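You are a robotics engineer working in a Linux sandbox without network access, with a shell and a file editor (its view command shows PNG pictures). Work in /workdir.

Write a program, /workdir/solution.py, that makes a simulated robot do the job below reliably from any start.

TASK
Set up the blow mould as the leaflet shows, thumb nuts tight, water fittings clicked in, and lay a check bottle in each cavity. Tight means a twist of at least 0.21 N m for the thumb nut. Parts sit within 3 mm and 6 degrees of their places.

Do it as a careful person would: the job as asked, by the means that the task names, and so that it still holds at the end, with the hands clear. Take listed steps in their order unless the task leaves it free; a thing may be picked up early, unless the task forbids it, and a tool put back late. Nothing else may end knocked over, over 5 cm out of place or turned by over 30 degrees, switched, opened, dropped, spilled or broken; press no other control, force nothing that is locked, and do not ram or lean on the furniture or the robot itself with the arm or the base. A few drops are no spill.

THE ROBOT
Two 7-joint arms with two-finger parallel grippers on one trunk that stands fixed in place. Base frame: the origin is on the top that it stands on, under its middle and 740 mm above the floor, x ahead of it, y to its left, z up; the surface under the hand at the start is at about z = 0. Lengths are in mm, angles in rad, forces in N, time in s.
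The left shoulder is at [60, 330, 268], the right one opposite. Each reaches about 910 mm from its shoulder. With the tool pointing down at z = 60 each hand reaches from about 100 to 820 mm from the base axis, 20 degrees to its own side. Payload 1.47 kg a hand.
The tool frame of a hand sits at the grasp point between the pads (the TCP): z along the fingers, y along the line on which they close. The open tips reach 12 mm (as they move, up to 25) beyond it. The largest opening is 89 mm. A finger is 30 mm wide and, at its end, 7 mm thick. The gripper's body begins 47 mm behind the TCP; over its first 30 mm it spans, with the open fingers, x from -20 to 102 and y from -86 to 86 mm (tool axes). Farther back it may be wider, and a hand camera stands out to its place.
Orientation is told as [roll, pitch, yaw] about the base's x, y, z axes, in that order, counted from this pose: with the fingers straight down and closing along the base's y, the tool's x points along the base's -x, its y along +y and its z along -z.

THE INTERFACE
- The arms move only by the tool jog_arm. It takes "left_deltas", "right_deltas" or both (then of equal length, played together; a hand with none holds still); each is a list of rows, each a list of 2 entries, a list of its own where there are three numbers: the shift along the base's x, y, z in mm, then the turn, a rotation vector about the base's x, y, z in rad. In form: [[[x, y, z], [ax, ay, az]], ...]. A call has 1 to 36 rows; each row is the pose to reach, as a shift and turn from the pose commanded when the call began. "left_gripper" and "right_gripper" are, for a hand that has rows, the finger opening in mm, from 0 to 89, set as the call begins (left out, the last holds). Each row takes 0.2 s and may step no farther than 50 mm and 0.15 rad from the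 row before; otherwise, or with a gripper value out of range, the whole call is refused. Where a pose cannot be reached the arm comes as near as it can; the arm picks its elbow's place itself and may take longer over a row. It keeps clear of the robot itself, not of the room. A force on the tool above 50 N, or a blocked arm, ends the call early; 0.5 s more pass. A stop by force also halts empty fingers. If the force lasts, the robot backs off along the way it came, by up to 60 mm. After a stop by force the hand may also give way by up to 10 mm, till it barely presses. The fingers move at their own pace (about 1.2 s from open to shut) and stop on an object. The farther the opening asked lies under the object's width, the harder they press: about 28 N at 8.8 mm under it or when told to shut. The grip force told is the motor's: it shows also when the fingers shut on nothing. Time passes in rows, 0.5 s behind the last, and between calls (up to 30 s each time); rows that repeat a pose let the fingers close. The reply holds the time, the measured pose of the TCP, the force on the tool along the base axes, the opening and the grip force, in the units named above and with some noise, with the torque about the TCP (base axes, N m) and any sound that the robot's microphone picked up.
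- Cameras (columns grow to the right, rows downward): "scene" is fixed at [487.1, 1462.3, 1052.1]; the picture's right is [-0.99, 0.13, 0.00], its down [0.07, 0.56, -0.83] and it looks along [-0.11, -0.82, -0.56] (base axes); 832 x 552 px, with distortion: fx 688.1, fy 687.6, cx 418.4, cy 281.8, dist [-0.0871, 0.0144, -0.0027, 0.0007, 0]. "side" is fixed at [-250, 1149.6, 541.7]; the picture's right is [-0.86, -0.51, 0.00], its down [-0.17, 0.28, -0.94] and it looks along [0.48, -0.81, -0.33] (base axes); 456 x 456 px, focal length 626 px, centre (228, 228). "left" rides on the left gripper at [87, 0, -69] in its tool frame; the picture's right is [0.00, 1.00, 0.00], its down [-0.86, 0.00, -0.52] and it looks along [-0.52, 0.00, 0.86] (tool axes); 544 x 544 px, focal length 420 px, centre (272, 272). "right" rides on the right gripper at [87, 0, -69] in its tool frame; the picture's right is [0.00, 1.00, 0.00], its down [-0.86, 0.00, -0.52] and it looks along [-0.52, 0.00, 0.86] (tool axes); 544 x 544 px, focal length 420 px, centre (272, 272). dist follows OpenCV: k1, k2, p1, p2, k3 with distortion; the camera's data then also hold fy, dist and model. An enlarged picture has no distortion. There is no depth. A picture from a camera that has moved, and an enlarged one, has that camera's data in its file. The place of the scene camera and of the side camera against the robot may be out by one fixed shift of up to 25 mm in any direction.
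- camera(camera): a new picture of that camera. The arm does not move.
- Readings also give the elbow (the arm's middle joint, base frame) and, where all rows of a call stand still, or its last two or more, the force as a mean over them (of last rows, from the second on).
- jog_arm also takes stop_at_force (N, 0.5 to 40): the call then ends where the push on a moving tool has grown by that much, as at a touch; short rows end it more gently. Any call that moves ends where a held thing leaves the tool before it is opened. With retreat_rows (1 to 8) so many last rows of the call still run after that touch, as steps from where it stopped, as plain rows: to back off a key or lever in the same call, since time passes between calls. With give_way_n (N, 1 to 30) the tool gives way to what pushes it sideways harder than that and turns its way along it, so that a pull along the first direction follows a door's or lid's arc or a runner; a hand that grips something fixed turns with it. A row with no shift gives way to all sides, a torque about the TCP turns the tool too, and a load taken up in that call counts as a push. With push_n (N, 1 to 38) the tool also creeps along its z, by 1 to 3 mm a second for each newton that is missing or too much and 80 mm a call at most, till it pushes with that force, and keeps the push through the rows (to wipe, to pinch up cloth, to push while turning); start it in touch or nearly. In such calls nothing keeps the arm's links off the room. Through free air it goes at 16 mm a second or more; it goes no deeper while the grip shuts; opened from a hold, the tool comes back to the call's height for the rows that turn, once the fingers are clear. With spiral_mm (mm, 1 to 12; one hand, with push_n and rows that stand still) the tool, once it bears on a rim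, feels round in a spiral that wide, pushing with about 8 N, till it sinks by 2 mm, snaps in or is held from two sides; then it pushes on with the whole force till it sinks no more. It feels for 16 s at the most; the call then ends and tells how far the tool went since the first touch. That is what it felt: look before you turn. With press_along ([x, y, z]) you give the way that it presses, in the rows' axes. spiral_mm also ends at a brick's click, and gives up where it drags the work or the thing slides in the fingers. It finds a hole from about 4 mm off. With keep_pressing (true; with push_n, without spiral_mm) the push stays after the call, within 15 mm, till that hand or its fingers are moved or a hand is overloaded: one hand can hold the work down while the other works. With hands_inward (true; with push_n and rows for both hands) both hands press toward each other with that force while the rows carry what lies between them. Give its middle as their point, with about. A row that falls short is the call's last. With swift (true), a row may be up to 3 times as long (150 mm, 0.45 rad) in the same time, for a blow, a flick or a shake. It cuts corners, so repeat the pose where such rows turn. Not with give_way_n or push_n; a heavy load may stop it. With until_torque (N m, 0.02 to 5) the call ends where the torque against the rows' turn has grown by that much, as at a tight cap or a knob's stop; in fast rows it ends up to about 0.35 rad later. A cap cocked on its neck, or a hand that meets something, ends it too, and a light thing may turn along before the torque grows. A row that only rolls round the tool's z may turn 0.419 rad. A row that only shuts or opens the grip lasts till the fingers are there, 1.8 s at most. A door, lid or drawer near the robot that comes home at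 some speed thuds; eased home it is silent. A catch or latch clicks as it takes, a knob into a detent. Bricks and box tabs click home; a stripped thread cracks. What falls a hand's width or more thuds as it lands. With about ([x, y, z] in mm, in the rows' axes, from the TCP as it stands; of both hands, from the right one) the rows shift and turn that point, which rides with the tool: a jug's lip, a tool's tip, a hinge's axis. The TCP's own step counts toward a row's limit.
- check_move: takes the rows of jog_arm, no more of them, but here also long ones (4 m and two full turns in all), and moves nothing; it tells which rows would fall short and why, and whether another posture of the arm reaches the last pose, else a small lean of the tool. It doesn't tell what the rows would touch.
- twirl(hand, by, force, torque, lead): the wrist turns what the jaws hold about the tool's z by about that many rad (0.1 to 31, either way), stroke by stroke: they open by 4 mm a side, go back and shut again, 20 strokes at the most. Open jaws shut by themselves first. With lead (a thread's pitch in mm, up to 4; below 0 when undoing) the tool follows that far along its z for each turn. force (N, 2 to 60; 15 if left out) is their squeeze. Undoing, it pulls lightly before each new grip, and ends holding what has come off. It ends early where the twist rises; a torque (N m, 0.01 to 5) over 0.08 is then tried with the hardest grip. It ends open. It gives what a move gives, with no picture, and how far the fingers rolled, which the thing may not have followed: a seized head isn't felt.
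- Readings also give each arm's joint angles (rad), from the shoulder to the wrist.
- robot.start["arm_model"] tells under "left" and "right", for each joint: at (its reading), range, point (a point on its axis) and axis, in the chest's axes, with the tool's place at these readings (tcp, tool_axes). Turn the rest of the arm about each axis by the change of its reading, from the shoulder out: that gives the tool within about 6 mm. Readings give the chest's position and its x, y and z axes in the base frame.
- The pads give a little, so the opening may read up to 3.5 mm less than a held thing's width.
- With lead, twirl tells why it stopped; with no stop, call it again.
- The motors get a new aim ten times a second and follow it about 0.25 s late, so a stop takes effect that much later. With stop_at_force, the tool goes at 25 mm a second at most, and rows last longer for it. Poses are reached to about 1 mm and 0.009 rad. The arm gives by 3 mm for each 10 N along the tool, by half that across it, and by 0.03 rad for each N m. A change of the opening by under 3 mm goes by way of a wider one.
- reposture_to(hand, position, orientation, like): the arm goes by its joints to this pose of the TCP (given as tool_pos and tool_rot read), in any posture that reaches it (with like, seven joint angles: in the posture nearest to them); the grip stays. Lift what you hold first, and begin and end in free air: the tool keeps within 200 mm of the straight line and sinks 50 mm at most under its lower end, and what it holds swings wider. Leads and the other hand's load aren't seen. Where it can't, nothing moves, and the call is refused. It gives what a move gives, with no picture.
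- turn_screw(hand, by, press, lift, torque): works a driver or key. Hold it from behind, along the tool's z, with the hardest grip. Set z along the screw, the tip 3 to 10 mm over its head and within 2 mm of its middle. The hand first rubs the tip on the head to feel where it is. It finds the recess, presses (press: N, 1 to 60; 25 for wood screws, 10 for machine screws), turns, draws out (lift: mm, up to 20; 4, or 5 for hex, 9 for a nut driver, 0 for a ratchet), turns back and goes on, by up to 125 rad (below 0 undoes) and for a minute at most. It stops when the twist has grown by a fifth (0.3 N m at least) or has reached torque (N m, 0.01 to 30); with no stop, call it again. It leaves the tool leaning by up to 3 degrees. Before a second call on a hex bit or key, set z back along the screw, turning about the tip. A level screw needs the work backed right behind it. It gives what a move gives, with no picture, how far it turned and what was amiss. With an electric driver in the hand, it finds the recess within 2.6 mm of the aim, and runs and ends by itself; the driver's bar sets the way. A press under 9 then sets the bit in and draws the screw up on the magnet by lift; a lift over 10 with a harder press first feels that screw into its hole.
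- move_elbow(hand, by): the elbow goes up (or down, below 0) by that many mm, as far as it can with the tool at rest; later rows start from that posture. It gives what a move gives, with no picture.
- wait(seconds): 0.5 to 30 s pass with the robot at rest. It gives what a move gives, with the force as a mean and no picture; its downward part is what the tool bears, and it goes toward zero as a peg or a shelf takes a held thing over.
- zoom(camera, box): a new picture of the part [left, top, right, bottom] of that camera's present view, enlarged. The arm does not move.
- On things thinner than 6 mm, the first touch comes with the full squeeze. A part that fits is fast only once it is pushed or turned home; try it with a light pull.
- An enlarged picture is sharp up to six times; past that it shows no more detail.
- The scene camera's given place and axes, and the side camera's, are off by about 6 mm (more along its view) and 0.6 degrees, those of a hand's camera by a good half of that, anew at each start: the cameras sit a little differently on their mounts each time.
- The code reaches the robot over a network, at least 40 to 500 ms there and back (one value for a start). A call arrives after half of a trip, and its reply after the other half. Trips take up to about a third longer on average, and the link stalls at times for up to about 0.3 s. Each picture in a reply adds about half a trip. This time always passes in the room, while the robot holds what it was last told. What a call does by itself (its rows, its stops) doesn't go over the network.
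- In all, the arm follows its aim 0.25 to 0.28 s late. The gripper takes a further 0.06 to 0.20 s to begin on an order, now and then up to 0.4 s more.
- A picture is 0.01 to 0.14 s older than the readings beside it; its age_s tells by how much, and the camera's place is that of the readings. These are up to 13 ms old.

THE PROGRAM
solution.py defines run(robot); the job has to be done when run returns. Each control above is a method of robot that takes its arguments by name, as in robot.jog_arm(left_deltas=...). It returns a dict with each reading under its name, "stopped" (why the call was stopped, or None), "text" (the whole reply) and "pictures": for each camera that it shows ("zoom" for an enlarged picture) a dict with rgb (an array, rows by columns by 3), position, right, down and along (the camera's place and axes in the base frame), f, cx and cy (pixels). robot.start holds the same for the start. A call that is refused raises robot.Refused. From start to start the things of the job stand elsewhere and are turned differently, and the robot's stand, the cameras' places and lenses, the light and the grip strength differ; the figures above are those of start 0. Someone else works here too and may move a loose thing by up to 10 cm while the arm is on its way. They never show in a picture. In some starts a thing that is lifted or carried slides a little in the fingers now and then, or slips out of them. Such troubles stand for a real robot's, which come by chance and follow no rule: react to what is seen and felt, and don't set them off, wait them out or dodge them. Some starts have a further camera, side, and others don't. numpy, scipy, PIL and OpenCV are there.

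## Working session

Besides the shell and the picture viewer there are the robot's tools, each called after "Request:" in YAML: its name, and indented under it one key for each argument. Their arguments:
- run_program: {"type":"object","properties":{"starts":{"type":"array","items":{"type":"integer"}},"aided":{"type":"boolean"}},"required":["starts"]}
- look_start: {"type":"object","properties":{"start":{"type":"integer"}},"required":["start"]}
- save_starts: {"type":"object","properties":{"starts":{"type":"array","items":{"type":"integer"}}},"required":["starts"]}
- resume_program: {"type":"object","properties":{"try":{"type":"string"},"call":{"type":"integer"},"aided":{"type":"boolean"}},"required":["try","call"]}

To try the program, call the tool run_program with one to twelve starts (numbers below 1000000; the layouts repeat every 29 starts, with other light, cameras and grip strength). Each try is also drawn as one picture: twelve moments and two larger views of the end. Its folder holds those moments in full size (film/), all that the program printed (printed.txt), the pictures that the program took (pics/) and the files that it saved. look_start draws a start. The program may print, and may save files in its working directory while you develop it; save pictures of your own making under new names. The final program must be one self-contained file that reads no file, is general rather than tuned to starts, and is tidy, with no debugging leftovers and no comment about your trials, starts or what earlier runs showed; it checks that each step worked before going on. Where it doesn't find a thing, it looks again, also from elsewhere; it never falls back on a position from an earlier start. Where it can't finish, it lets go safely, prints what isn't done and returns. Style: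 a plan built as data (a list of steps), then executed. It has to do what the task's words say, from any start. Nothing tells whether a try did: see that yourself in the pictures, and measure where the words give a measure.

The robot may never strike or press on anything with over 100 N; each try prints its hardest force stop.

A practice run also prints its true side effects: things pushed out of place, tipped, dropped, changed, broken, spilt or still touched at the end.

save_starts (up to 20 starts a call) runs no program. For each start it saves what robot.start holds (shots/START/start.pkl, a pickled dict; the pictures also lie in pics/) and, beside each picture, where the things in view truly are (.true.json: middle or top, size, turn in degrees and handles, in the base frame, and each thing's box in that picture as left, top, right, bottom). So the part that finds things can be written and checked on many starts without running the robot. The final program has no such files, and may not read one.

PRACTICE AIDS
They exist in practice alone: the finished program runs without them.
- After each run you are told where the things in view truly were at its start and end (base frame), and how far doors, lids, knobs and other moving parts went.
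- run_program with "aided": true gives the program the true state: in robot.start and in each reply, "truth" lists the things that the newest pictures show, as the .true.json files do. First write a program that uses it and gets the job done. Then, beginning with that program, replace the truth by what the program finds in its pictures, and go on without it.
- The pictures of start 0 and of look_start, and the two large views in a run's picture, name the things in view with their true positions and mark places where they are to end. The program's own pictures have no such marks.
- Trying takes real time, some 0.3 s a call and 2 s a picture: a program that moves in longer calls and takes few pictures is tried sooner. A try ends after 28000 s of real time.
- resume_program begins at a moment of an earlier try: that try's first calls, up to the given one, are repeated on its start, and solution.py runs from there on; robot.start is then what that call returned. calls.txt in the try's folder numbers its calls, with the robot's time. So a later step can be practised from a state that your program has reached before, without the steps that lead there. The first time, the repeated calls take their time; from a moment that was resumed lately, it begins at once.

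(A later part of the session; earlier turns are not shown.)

```bash
cd /workdir; grep -c REFUSED runs/028*/verbose.txt; awk '/== STEP blue water/,/== STEP guide bush on the blue/' runs/028_start3/verbose.txt | cut -c1-210 | head -150
```

```text
runs/028_start14/verbose.txt:0
runs/028_start3/verbose.txt:0
runs/028_start4/verbose.txt:0
runs/028_start5/verbose.txt:0
== STEP blue water fitting on the blue side call 467 real 1511
 move blue water fitting [  50. -547.   18.] right c2.9(1.1 0.5 1.0) tilt 15->15 open 14 tip [ 2.  0. 18.] end [ 226. -123.   29.] 5s
   #468 repos l    -> [600.  330.7 418.3] F [ 0.6 -0.4  0.5] gap 89.1 
   #469 repos l    -> [115.4 829.9 408.7] F [-0.1  0.1 -1. ] gap 89.1 
   #470 repos r    -> [  98.8 -765.   305.7] F [ 0.1  0.2 -0.8] gap 88.7 
   #471 repos r    -> [  93.1 -669.3  227.8] F [-0.3 -0.6 -1. ] gap 88.7 
   #472 repos r    -> [  49.7 -550.7  116.4] F [ 0.   0.7 -0.1] gap 88.7 
   #473 jog_a r [0. 0. 0.] 1 {'right_gripper': 31.0} -> [  49.9 -551.2  116.7] F [ 0.7  0.6 -1.2] gap 31.1 right_mean force: [-0.01, -0.05, 0.11]
  sight v106 blue water fitting shift [0.04 0.09 0.  ] turn 0.000 merit 0.89
   #476 jog_a r [ -0.1   0.1 -59. ] 12 {'stop_at_force': 4.0} -> [  49.2 -550.4   58.2] F [-0.4 -0.4  0.3] gap 31.1 
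   #477 jog_a r [ -0.   0. -16.] 7 {'stop_at_force': 4.0} -> [  50.3 -550.2   42.8] F [-0.4 -0.2 -0.1] gap 31.1 
   #478 jog_a r [0. 0. 0.] 1 {'right_gripper': 0.0} -> [  50.2 -550.4   43. ] F [ 0.  -0.2  1.2] gap 16.9 right_mean force: [-0.05, 0.16, 0.14]
   #479 jog_a r [ 0.  0. 75.] 15 {'stop_at_force': 15} -> [  49.5 -551.5  118. ] F [ 0.5 -0.4  0. ] gap 16.9 
   #480 repos r    -> [ 229.5 -495.4  117.8] F [-0.6  0.   0.1] gap 16.9 
   #481 repos r    -> [ 310.9 -314.5  117.2] F [-0.1  0.5  0.2] gap 16.9 
   #482 repos r    -> [ 229.6 -121.8  117.4] F [0.1 0.1 0.5] gap 16.9 
  grasp v107 blue water fitting slide [-0.43 -0.03 -0.38] turn [-0.  4.  0.] agree 0.83 true slide [-1.31  0.26  0.31] tilt 0
  mould v108 vs own [0.04 0.46 0.  ] vs mean [-0.04  0.74  0.  ] yaw -2.0 agree 0.88
   #485 jog_a r [  0.    0.5 -31.7] 8 {'stop_at_force': 4.0} -> [ 229.8 -121.9   85.9] F [0.  0.9 1. ] gap 16.9 
   #486 jog_a r [ 0.   0.  -9.1] 7 {'stop_at_force': 4.0} -> [ 229.  -121.9   82.2] F [-2.6  1.   0.5] gap 16.9 stopped in row 5 (right hand): touch
   #487 jog_a r [0. 0. 0.] 2 {'push_n': 9, 'spiral_mm': 3.5, 'press_along': [0, 0, -1]} -> [ 228.2 -122.    73.2] F [-0.5  0.2  0.4] gap 16.9 right_mean force: [-0.62, -0.88, 7.07] | the right tool went since t
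   #488 jog_a r [0.  0.  1.3] 4  -> [ 228.2 -122.    73.2] F [ 1.   0.7 -3.9] gap 16.9 right_mean force: [1.1, 0.74, -3.01]
   #489 jog_a r [0.  0.  1.3] 4  -> [ 228.1 -122.    73.2] F [ 1.8  0.1 -7.2] gap 16.9 right_mean force: [1.65, 1.17, -6.74]
   #490 jog_a r [0.  0.  1.3] 4  -> [ 228.1 -121.9   74.6] F [ 2.4  2.  -8.7] gap 16.9 right_mean force: [2.29, 0.77, -8.71]
   #491 jog_a r [0.  0.  1.3] 4  -> [ 227.9 -122.    77.8] F [ 1.6  0.4 -2.6] gap 16.9 right_mean force: [1.17, 0.04, -4.7]
   #492 jog_a r [ 0.  0. -1.] 1 {'stop_at_force': 4.0} -> [ 228.  -122.    77.8] F [ 0.2  0.1 -0.9] gap 16.9 
   #493 jog_a r [ 0.   0.  -1.5] 4  -> [ 228.  -122.    77.8] F [-1.1 -1.2  3.4] gap 16.9 right_mean force: [-1.0, -1.17, 2.94]
   #494 jog_a r [-0.2 -0.2 -1.5] 4  -> [ 228.2 -121.9   77.1] F [-1.9 -1.3  7.1] gap 16.9 right_mean force: [-2.02, -2.25, 7.28]
   #495 jog_a r [-0.4 -0.5 -1.5] 4  -> [ 228.  -121.9   76.7] F [-2.  -2.   9.6] gap 16.9 right_mean force: [-1.95, -1.91, 9.22]
   #496 jog_a r [-0.4 -0.4 -1.5] 4  -> [ 228.1 -121.8   75.8] F [-3.3 -2.1 12.6] gap 16.9 right_mean force: [-2.26, -2.51, 11.5]
   #497 jog_a r [1.2 1.3 5. ] 1  -> [ 228.  -121.9   75.8] F [0.1 0.1 0.2] gap 16.9 
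   #498 jog_a r [0.  0.  1.3] 4  -> [ 227.9 -121.9   76.3] F [ 1.   0.7 -4.9] gap 16.9 right_mean force: [1.51, 0.78, -5.36]
   #499 jog_a r [-0.2 -0.1 -0.8] 1  -> [ 227.9 -121.9   76.3] F [ 0.3 -0.2 -3.5] gap 16.9 
   #500 jog_a r [0. 0. 0.] 1 {'right_gripper': 23.0} -> [ 228.1 -121.8   77.5] F [0.1 0.  0.5] gap 22.5 right_mean force: [0.03, 0.07, -0.84]
   #501 jog_a r [ 0.  -0.  25.6] 6 {'stop_at_force': 15} -> [ 228.4 -122.5  103.4] F [ 0.6 -0.1 -0.1] gap 22.5 
   #503 repos r    -> [235.5 -86.8 183.4] F [-1.  -0.3  0. ] gap 22.7 
   #504 jog_a r [0. 0. 0.] 1 {'right_gripper': 89.0} -> [235.3 -86.2 183.3] F [-0.4  0.   0.4] gap 88.8 right_mean force: [0.16, -0.04, 0.12]
  measure v110 blue water fitting off [0.1  0.74 4.95] turn 0.021 merit 0.89 true off [-0.54  0.24  4.05] tilt 1
blue water fitting on the blue side: the blue water fitting is not found in its place.
   #506 repos r    -> [246.3 -45.2 257.1] F [0.7 0.4 0.8] gap 88.8 
   #508 repos r    -> [ 281.3 -177.7  256.4] F [ 0.8 -0.4 -0.2] gap 88.8 
  identify#21 ['blue'] [ 226. -122.   52.] -> blue water fitting [ 225.2 -122.1   51.5] tilt 0 merit 0.92 0.3s
 move blue water fitting [ 225. -122.   52.] right c1.8(1.1 0.3 0.4) tilt 0->0 open 14 tip [ 0.  0. 18.] end [ 226. -123.   29.] 2s
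   #510 repos r    -> [ 225.3 -122.6  118. ] F [0.8 0.3 0.4] gap 88.8 
   #511 jog_a r [0. 0. 0.] 1 {'right_gripper': 31.0} -> [ 225.4 -122.5  118.2] F [ 0.7  0.  -0.4] gap 31.2 right_mean force: [-0.1, -0.11, -0.03]
  sight v113 blue water fitting shift [0.09 0.2  0.  ] turn 0.000 merit 0.91
   #514 jog_a r [ -0.1   0.1 -25.4] 6 {'stop_at_force': 4.0} -> [ 225.5 -122.6   92.5] F [-1.3  0.3 -0.7] gap 31.2 
   #515 jog_a r [-0.2  0.4  0.1] 1  -> [ 225.5 -122.5   91.8] F [-0.4 -0.1  0.2] gap 31.2 
   #516 jog_a r [  0.   0. -16.] 7 {'stop_at_force': 4.0} -> [ 225.2 -121.5   77.1] F [ 0.6 -0.4 -0.3] gap 31.2 
   #517 jog_a r [0. 0. 0.] 1 {'right_gripper': 0.0} -> [ 225.2 -121.6   77. ] F [0.  0.1 0.9] gap 16.6 right_mean force: [-0.02, -0.18, -0.05]
   #518 jog_a r [ 0.3 -0.   0.4] 1  -> [ 225.2 -121.6   77. ] F [-0.6 -0.1  0.6] gap 16.6 
   #519 jog_a r [0.  0.  1.3] 4  -> [ 225.1 -121.6   77. ] F [ 0.1  0.2 -2.2] gap 16.6 right_mean force: [0.58, 0.88, -2.95]
   #520 jog_a r [0.  0.  1.3] 4  -> [ 224.8 -121.8   78.9] F [-0.4  0.5 -2.9] gap 16.6 right_mean force: [0.65, 1.11, -3.54]
   #521 jog_a r [-0.4 -0.2 -0.7] 1  -> [ 224.9 -121.7   78.9] F [-0.1 -1.   0.6] gap 16.6 
   #522 jog_a r [ 0.   0.  -1.5] 4  -> [ 224.7 -121.8   78.9] F [2.8 1.3 2.5] gap 16.6 right_mean force: [1.46, 0.42, 2.2]
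   #523 jog_a r [ 0.3  0.1 -1.5] 4  -> [ 224.8 -121.8   78.1] F [-1.4 -1.3  6.1] gap 16.6 right_mean force: [-0.08, -1.08, 6.57]
   #524 jog_a r [-0.  -0.2 -1.5] 4  -> [ 224.7 -121.9   77.8] F [ 0.2 -1.2  8.2] gap 16.6 right_mean force: [0.56, -1.13, 7.46]
   #525 jog_a r [ 0.1 -0.2 -1.5] 4  -> [ 225.  -121.8   76.9] F [-3.4 -0.6 10.9] gap 16.6 right_mean force: [-3.2, -0.79, 10.52]
   #526 jog_a r [-0.6 -0.2 -1.5] 4  -> [ 225.1 -122.    75.2] F [-1.   1.4  9.1] gap 16.6 right_mean force: [-2.01, 0.8, 8.59]
   #527 jog_a r [-0.4  0.2 -1.5] 4  -> [ 224.9 -121.6   73.4] F [ 0.6 -0.8  8.4] gap 16.6 right_mean force: [0.15, -0.68, 8.46]
   #528 jog_a r [ 0.  -0.1 -1.5] 4  -> [ 224.7 -121.9   72.5] F [-0.4 -2.9 11.1] gap 16.6 right_mean force: [0.08, -2.27, 11.93]
   #529 jog_a r [ 0.  -0.5 -1.5] 4  -> [ 224.8 -121.8   72.5] F [-0.9 -3.9 16.3] gap 16.6 right_mean force: [-1.05, -4.26, 16.68]
   #530 jog_a r [-0.2 -0.9 -1.5] 4  -> [ 224.8 -122.    72.5] F [-3.7 -2.7 20.7] gap 16.6 right_mean force: [-3.72, -2.88, 20.31]
   #531 jog_a r [-0.7 -0.6 -1.5] 4  -> [ 224.8 -122.    72.4] F [-1.6 -2.4 22.7] gap 16.6 right_mean force: [-2.45, -3.29, 22.41]
   #532 jog_a r [-0.5 -0.7 -1.5] 4  -> [ 224.8 -122.    72.3] F [-2.7 -4.  25.2] gap 16.6 right_mean force: [-3.37, -3.73, 24.81]
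   #533 jog_a r [-0.7 -0.7 -1.5] 4  -> [ 224.8 -122.1   72.1] F [-2.8  0.1 24.3] gap 16.6 right_mean force: [-3.09, -0.41, 24.45]
   #534 jog_a r [-0.6 -0.1 -1.5] 4  -> [ 224.9 -122.1   70.8] F [-0.1 -2.7 25.2] gap 16.6 right_mean force: [-0.41, -2.41, 25.41]
   #535 jog_a r [ 3.4  3.6 11.4] 1  -> [ 224.9 -122.1   70.8] F [0.9 0.7 1.4] gap 16.6 
   #536 jog_a r [0.  0.  1.3] 4  -> [ 225.  -122.1   70.9] F [-0.8 -0.3 -1.1] gap 16.6 right_mean force: [-0.33, 0.86, 0.07]
   #537 jog_a r [0.  0.  1.3] 4  -> [ 225.  -122.    70.9] F [-2.7 -1.3 -3.5] gap 16.6 right_mean force: [-1.87, -0.63, -2.83]
   #538 jog_a r [0.  0.  1.3] 4  -> [ 225.1 -122.2   72.3] F [-0.2  1.4 -2.7] gap 16.6 right_mean force: [-0.37, -0.26, -3.25]
   #539 jog_a r [0.  0.  1.3] 4  -> [ 224.8 -122.    73.7] F [-0.2  0.5 -3.2] gap 16.6 right_mean force: [0.55, 0.79, -3.16]
   #540 jog_a r [0.  0.  1.3] 4  -> [ 225.1 -122.3   77.3] F [-2.9  2.   0.6] gap 16.6 right_mean force: [-3.05, 1.59, -0.08]
   #541 jog_a r [ 0.2 -0.2  0. ] 1  -> [ 225.3 -122.5   77.6] F [-2.4  1.6 -0.8] gap 16.6 
blue water fitting on the blue side: the blue water fitting does not click in.
   #542 jog_a r [-0.2 -0.1 40.9] 9 {'stop_at_force': 15} -> [ 225.6 -122.   118.4] F [-0.2 -0.2 -0.2] gap 16.6 heard: pop
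   #543 repos r    -> [ 224.9 -122.6  118.4] F [-0.3  0.2 -0.3] gap 16.6 
   #544 jog_a r [  0.    0.  -32.4] 7 {'stop_at_force': 2.5} -> [ 225.3 -122.2   85.8] F [ 0.6 -0.3 -0.5] gap 16.6 
   #545 jog_a r [-0.2  0.3  0.1] 1  -> [ 225.3 -122.    86. ] F [ 0.  -0.4 -0.1] gap 16.6 
   #546 jog_a r [  0.   0. -10.] 4 {'stop_at_force': 2.5} -> [ 225.1 -121.8   80.6] F [ 0.1  1.4 -0.4] gap 16.6 stopped in row 4 (right hand): touch
   #547 jog_a r [0. 0. 0.] 1 {'right_gripper': 31.0} -> [ 225.1 -121.8   80.6] F [ 0.9 -0.3  0.2] gap 30.5 right_mean force: [0.18, 0.03, -0.05]
   #548 jog_a r [ 0.   0.  19.1] 4 {'stop_at_force': 15} -> [ 225.  -121.9  100.6] F [-0.1 -0.7  0.1] gap 30.5 
   #549 repos r    -> [ 281.2 -177.6  259.6] F [0.7 0.1 0.6] gap 30.5 
   #550 jog_a r [0. 0. 0.] 1 {'right_gripper': 89.0} -> [ 281.2 -177.4  259.7] F [ 0.  -0.3  0.2] gap 88.9 right_mean force: [-0.06, 0.03, -0.13]
   #552 repos r    -> [245.9 -45.5 259.9] F [ 0.4 -0.2  0. ] gap 88.9 
  identify#22 ['blue'] [ 225. -122.   55.] -> blue water fitting [ 225.7 -122.    57.9] tilt 0 merit 0.91 0.3s
 move blue water fitting [ 226. -122.   58.] right c1.7(1.1 0.3 0.4) tilt 0->0 open 14 tip [ 0.  0. 18.] end [ 226. -123.   29.] 2s
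   #554 repos r    -> [ 225.7 -121.6  118.2] F [-0.5  0.3  0.4] gap 88.9 
   #555 jog_a r [0. 0. 0.] 1 {'right_gripper': 31.0} -> [ 225.6 -121.6  118. ] F [ 0.3 -0.3 -0.4] gap 31.4 right_mean force: [-0.04, 0.11, 0.02]
  sight v116 blue water fitting shift [-0.22  0.93 -0.  ] turn 0.000 merit 0.88
   #558 jog_a r [ -0.    0.9 -19. ] 4 {'stop_at_force': 4.0} -> [ 224.9 -120.7   99. ] F [ 0.6 -0.5  0.6] gap 31.4 
   #559 jog_a r [ 0.5 -0.2 -0. ] 1  -> [ 226.2 -121.3   98.9] F [-0.1  0.1 -0.3] gap 31.4 
   #560 jog_a r [  0.   0. -16.] 7 {'stop_at_force': 4.0} -> [ 226.5 -121.9   82.5] F [-0.2 -1.   0.1] gap 31.4 
   #561 jog_a r [0. 0. 0.] 1 {'right_gripper': 0.0} -> [ 225.8 -121.1   82.4] F [ 0.1 -0.2  0. ] gap 16.7 right_mean force: [-0.26, 0.1, 0.06]
   #562 jog_a r [-0.3  0.2 -0.6] 1  -> [ 225.8 -121.1   82.4] F [-1.3  0.  -0.1] gap 16.7 
   #563 jog_a r [0.  0.  1.3] 4  -> [ 226.5 -120.5   83.5] F [-0.6 -0.3 -0.6] gap 16.7 right_mean force: [-0.42, 0.01, 0.17]
   #564 jog_a r [0.  0.  1.3] 4  -> [ 225.7 -121.1   85.2] F [-0.3 -0.3 -0.1] gap 16.7 right_mean force: [-0.28, 0.02, -0.12]
   #565 jog_a r [0.  0.  1.3] 4  -> [ 225.7 -121.3   86.1] F [ 0.5 -0.7 -0.8] gap 16.7 right_mean force: [-0.14, -0.1, -0.19]
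   #566 jog_a r [0.  0.  1.3] 4  -> [ 225.9 -121.4   88.2] F [-0.5 -0.1 -0.2] gap 16.7 right_mean force: [0.02, -0.26, 0.1]
   #567 jog_a r [0.  0.  1.3] 4  -> [ 225.6 -121.    89. ] F [-0.3  0.   0.1] gap 16.7 right_mean force: [-0.22, 0.13, -0.2]
   #568 jog_a r [-0.2  0.1  0.1] 1  -> [ 225.6 -121.    89. ] F [0.2 0.4 0.7] gap 16.7 
   #569 jog_a r [ 0.   0.  28.4] 6 {'stop_at_force': 15} -> [ 226.1 -121.3  118.2] F [0.4 0.  0. ] gap 16.7 
   #570 repos r    -> [ 225.8 -123.   118.2] F [-0.1  0.4  0.6] gap 16.7 
  grasp v117 blue water fitting slide [-0.28 -0.03 -0.26] turn [  0. -24.   0.] agree 0.74 true slide [-1.78  0.08  1.46] tilt 1
  mould v118 vs own [-0.09 -0.12  0.  ] vs mean [-0.16  0.16  0.  ] yaw 0.4 agree 0.86
   #573 jog_a r [  0.   -0.2 -32.8] 9 {'stop_at_force': 4.0} -> [ 224.9 -122.7   86. ] F [-0.8  0.7  0. ] gap 16.7 
   #574 jog_a r [ 0.5 -0.  -0.5] 1  -> [ 226.4 -123.    84.8] F [-0.1 -0.2 -0.1] gap 16.7 
   #575 jog_a r [ 0.   0.  -8.4] 6 {'stop_at_force': 4.0} -> [ 225.7 -122.6   82.8] F [-3.   1.8  0.1] gap 16.7 stopped in row 4 (right hand): touch
   #576 jog_a r [0. 0. 0.] 2 {'push_n': 9, 'spiral_mm': 3.5, 'press_along': [0, 0, -1]} -> [ 223.7 -120.9   73.7] F [-0.4  0.1  1.2] gap 16.7 right_mean force: [-1.62, -0.9, 7.05] | the right tool went since th
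   #577 jog_a r [0.  0.  1.3] 4  -> [ 223.7 -120.9   73.7] F [ 0.4  0.7 -3.4] gap 16.7 right_mean force: [0.61, 0.91, -3.32]
   #578 jog_a r [0.  0.  1.3] 4  -> [ 223.7 -121.    73.8] F [ 3.2  2.  -7.8] gap 16.7 right_mean force: [1.85, 3.07, -8.66]
   #579 jog_a r [0.  0.  1.3] 4  -> [ 223.6 -121.    74.6] F [ 2.3  2.7 -9.6] gap 16.7 right_mean force: [1.86, 3.03, -9.14]
   #580 jog_a r [0.  0.  1.3] 4  -> [ 223.7 -120.9   75.6] F [  2.1   3.  -10. ] gap 16.7 right_mean force: [1.99, 2.99, -9.13]
   #581 jog_a r [0.  0.  0.8] 1 {'stop_at_force': 4.0} -> [ 223.6 -120.8   78.6] F [ 0.3  1.4 -3.6] gap 16.7 
   #582 jog_a r [ 0.   0.  -1.5] 4  -> [ 223.6 -120.7   78.7] F [ 0.2  0.2 -0.1] gap 16.7 right_mean force: [-0.63, -0.72, -0.15]
   #583 jog_a r [-0.1 -0.1 -1.5] 4  -> [ 223.7 -120.7   78.4] F [-2.  -1.9  4.5] gap 16.7 right_mean force: [-1.48, -1.37, 4.39]
   #584 jog_a r [-0.3 -0.3 -1.5] 4  -> [ 223.5 -120.7   77.7] F [-0.4 -1.6  5.9] gap 16.7 right_mean force: [-0.12, -2.13, 6.51]
   #585 jog_a r [-0.  -0.4 -1.5] 4  -> [ 223.5 -120.7   77.4] F [-2.7 -0.7  8. ] gap 16.7 right_mean force: [-2.79, -0.35, 8.2]
   #586 jog_a r [-0.6 -0.1 -1.5] 4  -> [ 223.4 -120.9   76.4] F [ 0.  -2.9 10.2] gap 16.7 right_mean force: [0.03, -2.59, 10.36]
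   #587 jog_a r [0.7 0.9 7.5] 1  -> [ 223.3 -120.8   78.9] F [ 2.5  2.8 -3.3] gap 16.7 
   #588 jog_a r [0.  0.  1.3] 4  -> [ 223.3 -120.9   81.6] F [ 2.8  1.3 -0.7] gap 16.7 right_mean force: [2.09, 1.22, -0.76] | heard: pop
   #589 jog_a r [0.  0.  1.3] 4  -> [ 222.5 -121.1   83.1] F [0.6 0.1 0.7] gap 16.7 right_mean force: [0.74, -0.06, 0.2]
   #590 jog_a r [0.  0.  1.3] 4  -> [ 223.4 -121.    83.5] F [ 0.5 -0.6 -0.8] gap 16.7 right_mean force: [0.02, 0.27, -0.24]
   #591 jog_a r [0.  0.  1.3] 4  -> [ 223.  -121.1   85.1] F [ 1.   0.5 -0.6] gap 16.7 right_mean force: [0.03, -0.14, -0.11]
   #592 jog_a r [0.  0.  1.3] 4  -> [ 223.1 -121.1   86.7] F [ 0.5  0.  -0.3] gap 16.7 right_mean force: [-0.2, -0.09, -0.09]
   #593 jog_a r [-0.3 -0.2  3.8] 1  -> [ 223.1 -121.2   89.6] F [ 0.7 -0.1 -1. ] gap 16.7 
blue water fitting on the blue side: the blue water fitting does not click in.
   #594 jog_a r [-1.   0.  27.7] 6 {'stop_at_force': 15} -> [ 221.9 -120.6  117.4] F [-0.3  0.3  0.4] gap 16.7 
   #595 repos r    -> [ 225.7 -121.   117.2] F [-1.   0.6 -0.3] gap 16.7 
   #596 jog_a r [  0.   0. -26.] 6 {'stop_at_force': 2.5} -> [ 225.8 -121.3   91. ] F [-0.5  0.7  0. ] gap 16.7 
   #597 jog_a r [  0.   0. -10.] 5 {'stop_at_force': 2.5} -> [ 225.6 -121.4   82.5] F [-2.  -1.4 -1. ] gap 16.7 stopped in row 5 (right hand): touch
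   #598 jog_a r [0. 0. 0.] 1 {'right_gripper': 31.0} -> [ 226.1 -121.8   83.1] F [ 0.9 -0.5 -0.2] gap 30.6 right_mean force: [-0.48, -0.22, 0.01]
   #599 jog_a r [-0. -0. 17.] 4 {'stop_at_force': 15} -> [ 226.1 -122.2   99.6] F [ 0.  -0.1  0.9] gap 30.9 
   #600 repos r    -> [204.9 -44.9 263.8] F [-0.6 -0.3  0.1] gap 30.5 
   #601 jog_a r [0. 0. 0.] 1 {'right_gripper': 89.0} -> [204.8 -44.8 263.4] F [ 0.2 -0.6 -0.1] gap 88.8 right_mean force: [0.09, 0.0, 0.05]
   #603 repos r    -> [ 301.6 -141.6  263.1] F [ 0.6 -0.8 -0.4] gap 88.8 
  identify#23 ['blue'] [ 225. -121.   58.] -> blue water fitting [ 226.5 -121.3   58. ] tilt 0 merit 0.91 0.3s
 move blue water fitting [ 227. -121.   58.] right c1.8(1.1 0.2 0.4) tilt 0->0 open 14 tip [ 0.  0. 18.] end [ 226. -123.   29.] 2s
   #605 repos r    -> [ 227.1 -121.4  118.5] F [1.1 0.2 0.3] gap 88.8 
   #606 jog_a r [0. 0. 0.] 1 {'right_gripper': 31.0} -> [ 227.  -121.5  118.3] F [ 0.8  0.1 -0.2] gap 30.5 right_mean force: [-0.06, -0.01, 0.05]
  sight v121 blue water fitting shift [0.48 0.22 0.  ] turn 0.000 merit 0.82
   #609 jog_a r [  0.4   0.  -19. ] 4 {'stop_at_force': 4.0} -> [ 226.6 -120.9   99.2] F [1.4 0.6 0.7] gap 30.5 
   #610 jog_a r [ 0.2 -0.2 -0.1] 1  -> [ 226.9 -120.7   98.9] F [ 0.  -0.6  0. ] gap 30.5 
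   #611 jog_a r [  0.   0. -16.] 7 {'stop_at_force': 4.0} -> [ 227.8 -121.3   82.5] F [ 0.2 -0.2 -0.3] gap 30.5 
   #612 jog_a r [0. 0. 0.] 1 {'right_gripper': 0.0} -> [ 227.5 -121.9   82.2] F [-0.3 -2.   0.6] gap 17.0 right_mean force: [-0.12, -1.13, -0.18]
   #613 jog_a r [ 0.4 -0.5 -0.7] 1  -> [ 227.5 -121.9   82.3] F [-0.6 -0.7 -0.3] gap 17.0 
   #614 jog_a r [0.  0.  1.3] 4  -> [ 227.6 -122.    83.3] F [-0.1 -0.7 -0.4] gap 17.0 right_mean force: [0.16, -0.02, 0.02]
   #615 jog_a r [0.  0.  1.3] 4  -> [ 227.5 -121.9   84.8] F [-0.5 -0.2 -1.1] gap 16.9 right_mean force: [0.11, -0.08, -0.23]
   #616 jog_a r [0.  0.  1.3] 4  -> [ 227.7 -122.    85.8] F [ 0.   0.2 -0.1] gap 16.9 right_mean force: [-0.19, -0.17, 0.15]
   #617 jog_a r [0.  0.  1.3] 4  -> [ 227.6 -121.8   86.5] F [0.1 0.  0.3] gap 16.9 right_mean force: [0.39, 0.06, 0.01]
```

```bash
cd /workdir; for s in 3 4 5 14; do echo == $s; grep -E "heard|the right tool went|the left tool went" runs/028_start$s/verbose.txt | sed -E 's/(right|left)_mean force: \[[^]]*\]//' | cut -c1-420; done | grep -v twirl | head -60
```

```text
== 3
   #168 jog_a l [0. 0. 0.] 2 {'push_n': 9, 'spiral_mm': 3.5, 'press_along': [0, 0, -1]} -> [ 270.4 -317.8   66.4] F [-0.1  0.5 -1.8] gap 56.1  | the left tool went since the first touch: [-0.7, 1.0, -15.2] | stopped in row 2 (left hand): it sank and bears again, or is held from two sides; the commanded pose is now the measured one
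   #275 jog_a l [0. 0. 0.] 2 {'push_n': 9, 'spiral_mm': 3.5, 'press_along': [0, 0, -1]} -> [ 300.8 -182.1   66.8] F [ 0.2  0.5 -0.2] gap 56.1  | the left tool went since the first touch: [-0.5, 0.5, -14.9] | stopped in row 2 (left hand): it sank and bears again, or is held from two sides; the commanded pose is now the measured one
   #301 jog_a l [0. 0. 0.] 2 {'push_n': 9, 'spiral_mm': 3.5, 'press_along': [0, 0, -1]} -> [ 301.3 -318.3   66.6] F [0.  0.  0.2] gap 55.7  | the left tool went since the first touch: [-0.5, 0.4, -15.2] | stopped in row 2 (left hand): it sank and bears again, or is held from two sides; the commanded pose is now the measured one
   #350 jog_a l [0. 0. 0.] 2 {'push_n': 9, 'spiral_mm': 3.5, 'press_along': [0, 0, -1]} -> [ 238.2 -257.3   65.6] F [-2.6  3.2  8.5] gap 30.1  | the left tool went since the first touch: [0.3, 2.5, -0.7]
   #487 jog_a r [0. 0. 0.] 2 {'push_n': 9, 'spiral_mm': 3.5, 'press_along': [0, 0, -1]} -> [ 228.2 -122.    73.2] F [-0.5  0.2  0.4] gap 16.9  | the right tool went since the first touch: [-0.9, -0.1, -4.6] | heard: snap | stopped in row 2 (right hand): it sank and bears again, or is held from two sides; the commanded pose is now the measured one
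   #542 jog_a r [-0.2 -0.1 40.9] 9 {'stop_at_force': 15} -> [ 225.6 -122.   118.4] F [-0.2 -0.2 -0.2] gap 16.6 heard: pop
   #576 jog_a r [0. 0. 0.] 2 {'push_n': 9, 'spiral_mm': 3.5, 'press_along': [0, 0, -1]} -> [ 223.7 -120.9   73.7] F [-0.4  0.1  1.2] gap 16.7  | the right tool went since the first touch: [-1.9, 1.5, -5.3] | heard: snap | stopped in row 2 (right hand): it sank and bears again, or is held from two sides; the commanded pose is now the measured one
   #588 jog_a r [0.  0.  1.3] 4  -> [ 223.3 -120.9   81.6] F [ 2.8  1.3 -0.7] gap 16.7  | heard: pop
   #627 jog_a r [0. 0. 0.] 2 {'push_n': 9, 'spiral_mm': 3.5, 'press_along': [0, 0, -1]} -> [ 224.3 -122.6   76.1] F [0.9 0.2 0.6] gap 16.9  | the right tool went since the first touch: [-1.2, -0.1, -2.4] | stopped in row 2 (right hand): it sank and bears again, or is held from two sides; the commanded pose is now the measured one
   #636 jog_a r [-0.2 -0.2 -1.5] 4  -> [ 224.1 -122.7   73.4] F [-0.7 -0.3  9.1] gap 16.9  | heard: snap
   #666 jog_a l [0. 0. 0.] 2 {'push_n': 9, 'spiral_mm': 3.5, 'press_along': [0, 0, -1]} -> [ 224.  -380.4   69.9] F [-0.5  0.5  0.9] gap 18.0  | the left tool went since the first touch: [0.3, 0.0, -5.8] | heard: snap | stopped in row 2 (left hand): it sank and bears again, or is held from two sides; the commanded pose is now the measured one
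   #671 jog_a l [0.  0.  1.6] 2 {'stop_at_force': 4.0} -> [ 223.9 -382.2   80.4] F [-0.6  0.1  3.4] gap 18.0 heard: pop | stopped in row 2 (left hand): touch
   #678 jog_a l [0. 0. 0.] 2 {'push_n': 9, 'spiral_mm': 3.5, 'press_along': [0, 0, -1]} -> [ 224.9 -379.2   70. ] F [ 0.2  1.1 -0.8] gap 17.4  | the left tool went since the first touch: [0.2, 0.7, -5.8] | heard: snap | stopped in row 2 (left hand): it sank and bears again, or is held from two sides; the commanded pose is now the measured one
   #683 jog_a l [0.  0.  1.9] 2 {'stop_at_force': 4.0} -> [ 224.7 -379.2   78.7] F [-0.4  0.8  0.3] gap 17.4 heard: pop | stopped in row 2 (left hand): touch
   #690 jog_a l [0. 0. 0.] 2 {'push_n': 9, 'spiral_mm': 3.5, 'press_along': [0, 0, -1]} -> [ 223.9 -378.9   70.7] F [-0.2 -0.6 -0.2] gap 17.4  | the left tool went since the first touch: [-0.3, 0.9, -4.6] | heard: snap | stopped in row 2 (left hand): it sank and bears again, or is held from two sides; the commanded pose is now the measured one
   #695 jog_a l [0. 0. 2.] 2 {'stop_at_force': 4.0} -> [ 225.1 -380.6   80.5] F [-0.8  0.9  3.2] gap 17.4 heard: pop | stopped in row 2 (left hand): touch
   #727 jog_a l [0. 0. 0.] 2 {'push_n': 9, 'spiral_mm': 3.5, 'press_along': [0, 0, -1]} -> [ 223.6 -377.6   73.2] F [-0.2  0.8 -0.8] gap 17.8  | the left tool went since the first touch: [-0.5, 2.1, -2.5] | stopped in row 2 (left hand): it sank and bears again, or is held from two sides; the commanded pose is now the measured one
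   #741 jog_a l [ 0.   0.2 -1.5] 4  -> [ 223.8 -377.6   70.4] F [-0.7 -0.8 10.1] gap 17.8  | heard: snap
   #810 jog_a r [0. 0. 0.] 2 {'push_n': 9, 'spiral_mm': 3.5, 'press_along': [0, 0, -1]} -> [ 272.2 -102.9   63.4] F [0.3 0.1 1.1] gap 19.1  | the right tool went since the first touch: [-0.6, 0.6, -12.1] | stopped in row 2 (right hand): it sank and bears again, or is held from two sides; the commanded pose is now the measured one
   #857 jog_a r [0. 0. 0.] 2 {'push_n': 9, 'spiral_mm': 3.5, 'press_along': [0, 0, -1]} -> [ 333.4 -122.    74. ] F [0.  0.3 0.7] gap 13.5  | the right tool went since the first touch: [-0.8, -1.2, -11.8] | stopped in row 2 (right hand): it sank and bears again, or is held from two sides; the commanded pose is now the measured one
   #903 jog_a r [0. 0. 0.] 2 {'push_n': 9, 'spiral_mm': 3.5, 'press_along': [0, 0, -1]} -> [ 277.3 -378.3   74.5] F [-0.3  0.4  0.3] gap 14.0  | the right tool went since the first touch: [-0.7, -1.3, 0.1] | stopped in row 2 (right hand): it sank and bears again, or is held from two sides; the commanded pose is now the measured one
== 4
   #172 jog_a l [0. 0. 0.] 2 {'push_n': 9, 'spiral_mm': 3.5, 'press_along': [0, 0, -1]} -> [271.4 -68.   66.5] F [-0.1  0.5 -2.5] gap 55.9  | the left tool went since the first touch: [-0.5, 1.6, -15.7] | stopped in row 2 (left hand): it sank and bears again, or is held from two sides; the commanded pose is now the measured one
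   #222 jog_a l [0. 0. 0.] 2 {'push_n': 9, 'spiral_mm': 3.5, 'press_along': [0, 0, -1]} -> [341.6 -67.8  67.3] F [-1.5 -0.5 -3.7] gap 55.8  | the left tool went since the first touch: [-0.6, 0.9, -14.9] | stopped in row 2 (left hand): it sank and bears again, or is held from two sides; the commanded pose is now the measured one
   #303 jog_a r [0. 0. 0.] 2 {'push_n': 9, 'spiral_mm': 3.5, 'press_along': [0, 0, -1]} -> [301.4  68.1  67.3] F [-0.1 -1.2  0.5] gap 55.9  | the right tool went since the first touch: [-3.6, -0.9, -37.7] | stopped in row 2 (right hand): it sank and bears again, or is held from two sides; the commanded pose is now the measured one
   #332 jog_a l [0. 0. 0.] 2 {'push_n': 9, 'spiral_mm': 3.5, 'press_along': [0, 0, -1]} -> [299.9 -67.8  67.2] F [-1.3 -0.6  0.9] gap 56.2  | the left tool went since the first touch: [-1.0, 2.0, -15.8] | stopped in row 2 (left hand): it sank and bears again, or is held from two sides; the commanded pose is now the measured one
   #381 jog_a l [0. 0. 0.] 2 {'push_n': 9, 'spiral_mm': 3.5, 'press_along': [0, 0, -1]} -> [237.4  -1.   67.1] F [0.2 1.9 3.3] gap 30.1  | the left tool went since the first touch: [-2.0, 0.7, -18.0] | stopped in row 2 (left hand): it sank and bears again, or is held from two sides; the commanded pose is now the measured one
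   #408 jog_a l [0. 0. 0.] 2 {'push_n': 9, 'spiral_mm': 3.5, 'press_along': [0, 0, -1]} -> [372.9  -0.2  85.3] F [ 0.6 -0.7 -0.2] gap 26.1  | the left tool went since the first touch: [-1.7, 1.4, -2.6] | stopped in row 2 (left hand): it sank and bears again, or is held from two sides; the commanded pose is now the measured one
   #503 jog_a r [0. 0. 0.] 2 {'push_n': 9, 'spiral_mm': 3.5, 'press_along': [0, 0, -1]} -> [223.1 133.4  74.8] F [-0.2  1.   0.6] gap 16.9  | the right tool went since the first touch: [-1.1, 1.4, -5.0] | heard: snap | stopped in row 2 (right hand): it sank and bears again, or is held from two sides; the commanded pose is now the measured one
   #518 jog_a r [0.  0.  1.3] 4  -> [222.9 133.8  83. ] F [ 1.7 -0.8 -0.3] gap 16.9  | heard: pop
   #552 jog_a r [0. 0. 0.] 2 {'push_n': 9, 'spiral_mm': 3.5, 'press_along': [0, 0, -1]} -> [222.2 136.4  76.5] F [ 0.4  0.7 -0.2] gap 16.8  | the right tool went since the first touch: [-1.9, -0.2, -6.5] | stopped in row 2 (right hand): it sank and bears again, or is held from two sides; the commanded pose is now the measured one
   #565 jog_a r [-0.  -0.  -1.5] 4  -> [222.2 136.3  72.5] F [-0.8  0.5  9.6] gap 16.8  | heard: snap
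   #590 jog_a r [0. 0. 0.] 2 {'push_n': 9, 'spiral_mm': 3.5, 'press_along': [0, 0, -1]} -> [ 224.6 -124.6   76.7] F [ 0.8 -0.9  0.1] gap 16.6  | the right tool went since the first touch: [-2.1, -1.5, -6.5] | stopped in row 2 (right hand): it sank and bears again, or is held from two sides; the commanded pose is now the measured one
   #599 jog_a r [-0.2 -0.3 -1.5] 4  -> [ 224.6 -124.9   72.8] F [ 1.5 -2.5  8.6] gap 16.6  | heard: snap
   #627 jog_a r [0. 0. 0.] 2 {'push_n': 9, 'spiral_mm': 3.5, 'press_along': [0, 0, -1]} -> [277.3 127.3  69.5] F [ 0.9 -0.1  1.1] gap 19.2  | the right tool went since the first touch: [-4.2, -0.6, -13.0] | stopped in row 2 (right hand): it sank and bears again, or is held from two sides; the commanded pose is now the measured one
   #748 jog_a r [0. 0. 0.] 2 {'push_n': 9, 'spiral_mm': 3.5, 'press_along': [0, 0, -1]} -> [ 290.3 -148.3   74.5] F [0.3 1.5 1.3] gap 13.5  | the right tool went since the first touch: [1.6, -1.8, -12.0] | stopped in row 2 (right hand): it sank and bears again, or is held from two sides; the commanded pose is now the measured one
   #758 jog_a r [0. 0. 0.] 2 {'push_n': 9, 'spiral_mm': 3.5, 'press_along': [0, 0, -1]} -> [ 286.5 -145.    73.1] F [0.9 0.5 1.2] gap 13.5  | the right tool went since the first touch: [-0.7, -1.5, -13.6] | stopped in row 2 (right hand): it sank and bears again, or is held from two sides; the commanded pose is now the measured one
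== 5
   #242 jog_a r [0. 0. 0.] 2 {'push_n': 9, 'spiral_mm': 3.5, 'press_along': [0, 0, -1]} -> [298.3  17.8  66.6] F [-0.2  0.1 -1.9] gap 55.9  | the right tool went since the first touch: [0.4, 1.0, -15.7] | stopped in row 2 (right hand): it sank and bears again, or is held from two sides; the commanded pose is now the measured one
   #269 jog_a l [0. 0. 0.] 2 {'push_n': 9, 'spiral_mm': 3.5, 'press_along': [0, 0, -1]} -> [ 302.1 -118.2   64.5] F [-3.1  2.7  8.8] gap 56.0  | the left tool went since the first touch: [2.8, 0.2, -2.2]
   #321 jog_a l [0. 0. 0.] 2 {'push_n': 9, 'spiral_mm': 3.5, 'press_along': [0, 0, -1]} -> [238.  -49.5  67.6] F [-11.7  -5.8   5.2] gap 30.0  | the left tool went since the first touch: [2.0, 2.2, -1.9]
   #352 jog_a l [0. 0. 0.] 2 {'push_n': 9, 'spiral_mm': 3.5, 'press_along': [0, 0, -1]} -> [370.6 -48.5  82.5] F [-0.3  1.2  1. ] gap 27.9  | the left tool went since the first touch: [-0.6, -1.1, -5.3] | stopped in row 2 (left hand): it sank and bears again, or is held from two sides; the commanded pose is now the measured one
   #458 jog_a r [ 0.1  0.1 -1.5] 4  -> [219.   83.8  71.6] F [0.  1.1 9.1] gap 16.8  | heard: snap
   #493 jog_a r [ 0.2 -0.2 -1.5] 4  -> [ 244.2 -189.4   69.6] F [0.8 0.  8.7] gap 16.8  | heard: snap
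   #563 jog_a r [0. 0. 0.] 2 {'push_n': 9, 'spiral_mm': 3.5, 'press_along': [0, 0, -1]} -> [336.7  76.4  87.7] F [-1.2 -0.5  0.8] gap 13.9  | the right tool went since the first touch: [0.0, 4.7, -4.3] | stopped in row 2 (right hand): it sank and bears again, or is held from two sides; the commanded pose is now the measured one
   #573 jog_a r [0. 0. 0.] 2 {'push_n': 9, 'spiral_mm': 3.5, 'press_along': [0, 0, -1]} -> [334.7  75.3  84.4] F [-4.1 -1.3  8.6] gap 14.1  | the right tool went since the first touch: [-1.5, 3.4, -3.4]
== 14
   #191 jog_a l [0. 0. 0.] 2 {'push_n': 9, 'spiral_mm': 3.5, 'press_along': [0, 0, -1]} -> [ 270.9 -117.7   66.9] F [ 0.3  0.2 -1.9] gap 55.9  | the left tool went since the first touch: [-0.8, 0.7, -14.9] | stopped in row 2 (left hand): it sank and bears again, or is held from two sides; the commanded pose is now the measured one
   #218 jog_a l [0. 0. 0.] 2 {'push_n': 9, 'spiral_mm': 3.5, 'press_along': [0, 0, -1]} -> [340.   17.7  66.4] F [-0.5 -1.  -4.3] gap 55.9  | the left tool went since the first touch: [-0.5, 2.5, -15.6] | stopped in row 2 (left hand): it sank and bears again, or is held from two sides; the commanded pose is now the measured one
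   #246 jog_a l [0. 0. 0.] 2 {'push_n': 9, 'spiral_mm': 3.5, 'press_along': [0, 0, -1]} -> [ 341.9 -118.1   66.3] F [ 0.3 -0.7 -2. ] gap 56.2  | the left tool went since the first touch: [1.4, 3.4, -15.9] | stopped in row 2 (left hand): it sank and bears again, or is held from two sides; the commanded pose is now the measured one
   #299 jog_a l [0. 0. 0.] 2 {'push_n': 9, 'spiral_mm': 3.5, 'press_along': [0, 0, -1]} -> [300.8  17.9  66.9] F [0.1 0.4 0.8] gap 55.8  | the left tool went since the first touch: [-1.6, 1.9, -16.0] | stopped in row 2 (left hand): it sank and bears again, or is held from two sides; the commanded pose is now the measured one
   #327 jog_a r [0. 0. 0.] 2 {'push_n': 9, 'spiral_mm': 3.5, 'press_along': [0, 0, -1]} -> [ 301.5 -118.    66.2] F [-0.2 -0.3 -1.8] gap 55.7  | the right tool went since the first touch: [-2.6, -0.2, -37.7] | stopped in row 2 (right hand): it sank and bears again, or is held from two sides; the commanded pose is now the measured one
   #392 jog_a r [0. 0. 0.] 2 {'push_n': 9, 'spiral_mm': 3.5, 'press_along': [0, 0, -1]} -> [237.6 -55.4  67.2] F [-0.5 -1.7 -1.2] gap 30.0  | the right tool went since the first touch: [-0.9, -1.4, -18.0] | stopped in row 2 (right hand): it sank and bears again, or is held from two sides; the commanded pose is now the measured one
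   #458 repos l    -> [440.2 206.  101.4] F [-0.3  0.3  0.5] gap 0.0 heard: thud
   #490 jog_a l [0. 0. 0.] 2 {'push_n': 9, 'spiral_mm': 3.5, 'press_along': [0, 0, -1]} -> [373.6 -50.2  85.1] F [ 0.1 -0.8 -0.5] gap 26.1  | the left tool went since the first touch: [-0.9, 2.2, -2.6] | stopped in row 2 (left hand): it sank and bears again, or is held from two sides; the commanded pose is now the measured one
   #531 jog_a r [0. 0. 0.] 2 {'push_n': 9, 'spiral_mm': 3.5, 'press_along': [0, 0, -1]} -> [236.1 -48.8  83. ] F [-1.   0.7 -0.1] gap 26.1  | the right tool went since the first touch: [-3.3, 0.2, -4.1] | stopped in row 2 (right hand): it sank and bears again, or is held from two sides; the commanded pose is now the measured one
   #573 jog_a l [0. 0. 0.] 2 {'push_n': 9, 'spiral_mm': 3.5, 'press_along': [0, 0, -1]} -> [226.6  82.7  76.1] F [-0.5  0.3  1. ] gap 16.7  | the left tool went since the first touch: [-1.1, 0.7, -6.0] | stopped in row 2 (left hand): it sank and bears again, or is held from two sides; the commanded pose is now the measured one
   #582 jog_a l [-0.   0.6 -1.5] 4  -> [226.6  83.   72.5] F [-2.5 -0.1  8.4] gap 16.7  | heard: snap
   #612 jog_a r [0. 0. 0.] 2 {'push_n': 9, 'spiral_mm': 3.5, 'press_along': [0, 0, -1]} -> [ 224.7 -178.4   76.4] F [0.  0.  1.5] gap 17.0  | the right tool went since the first touch: [-2.7, -1.2, -6.3] | stopped in row 2 (right hand): it sank and bears again, or is held from two sides; the commanded pose is now the measured one
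```

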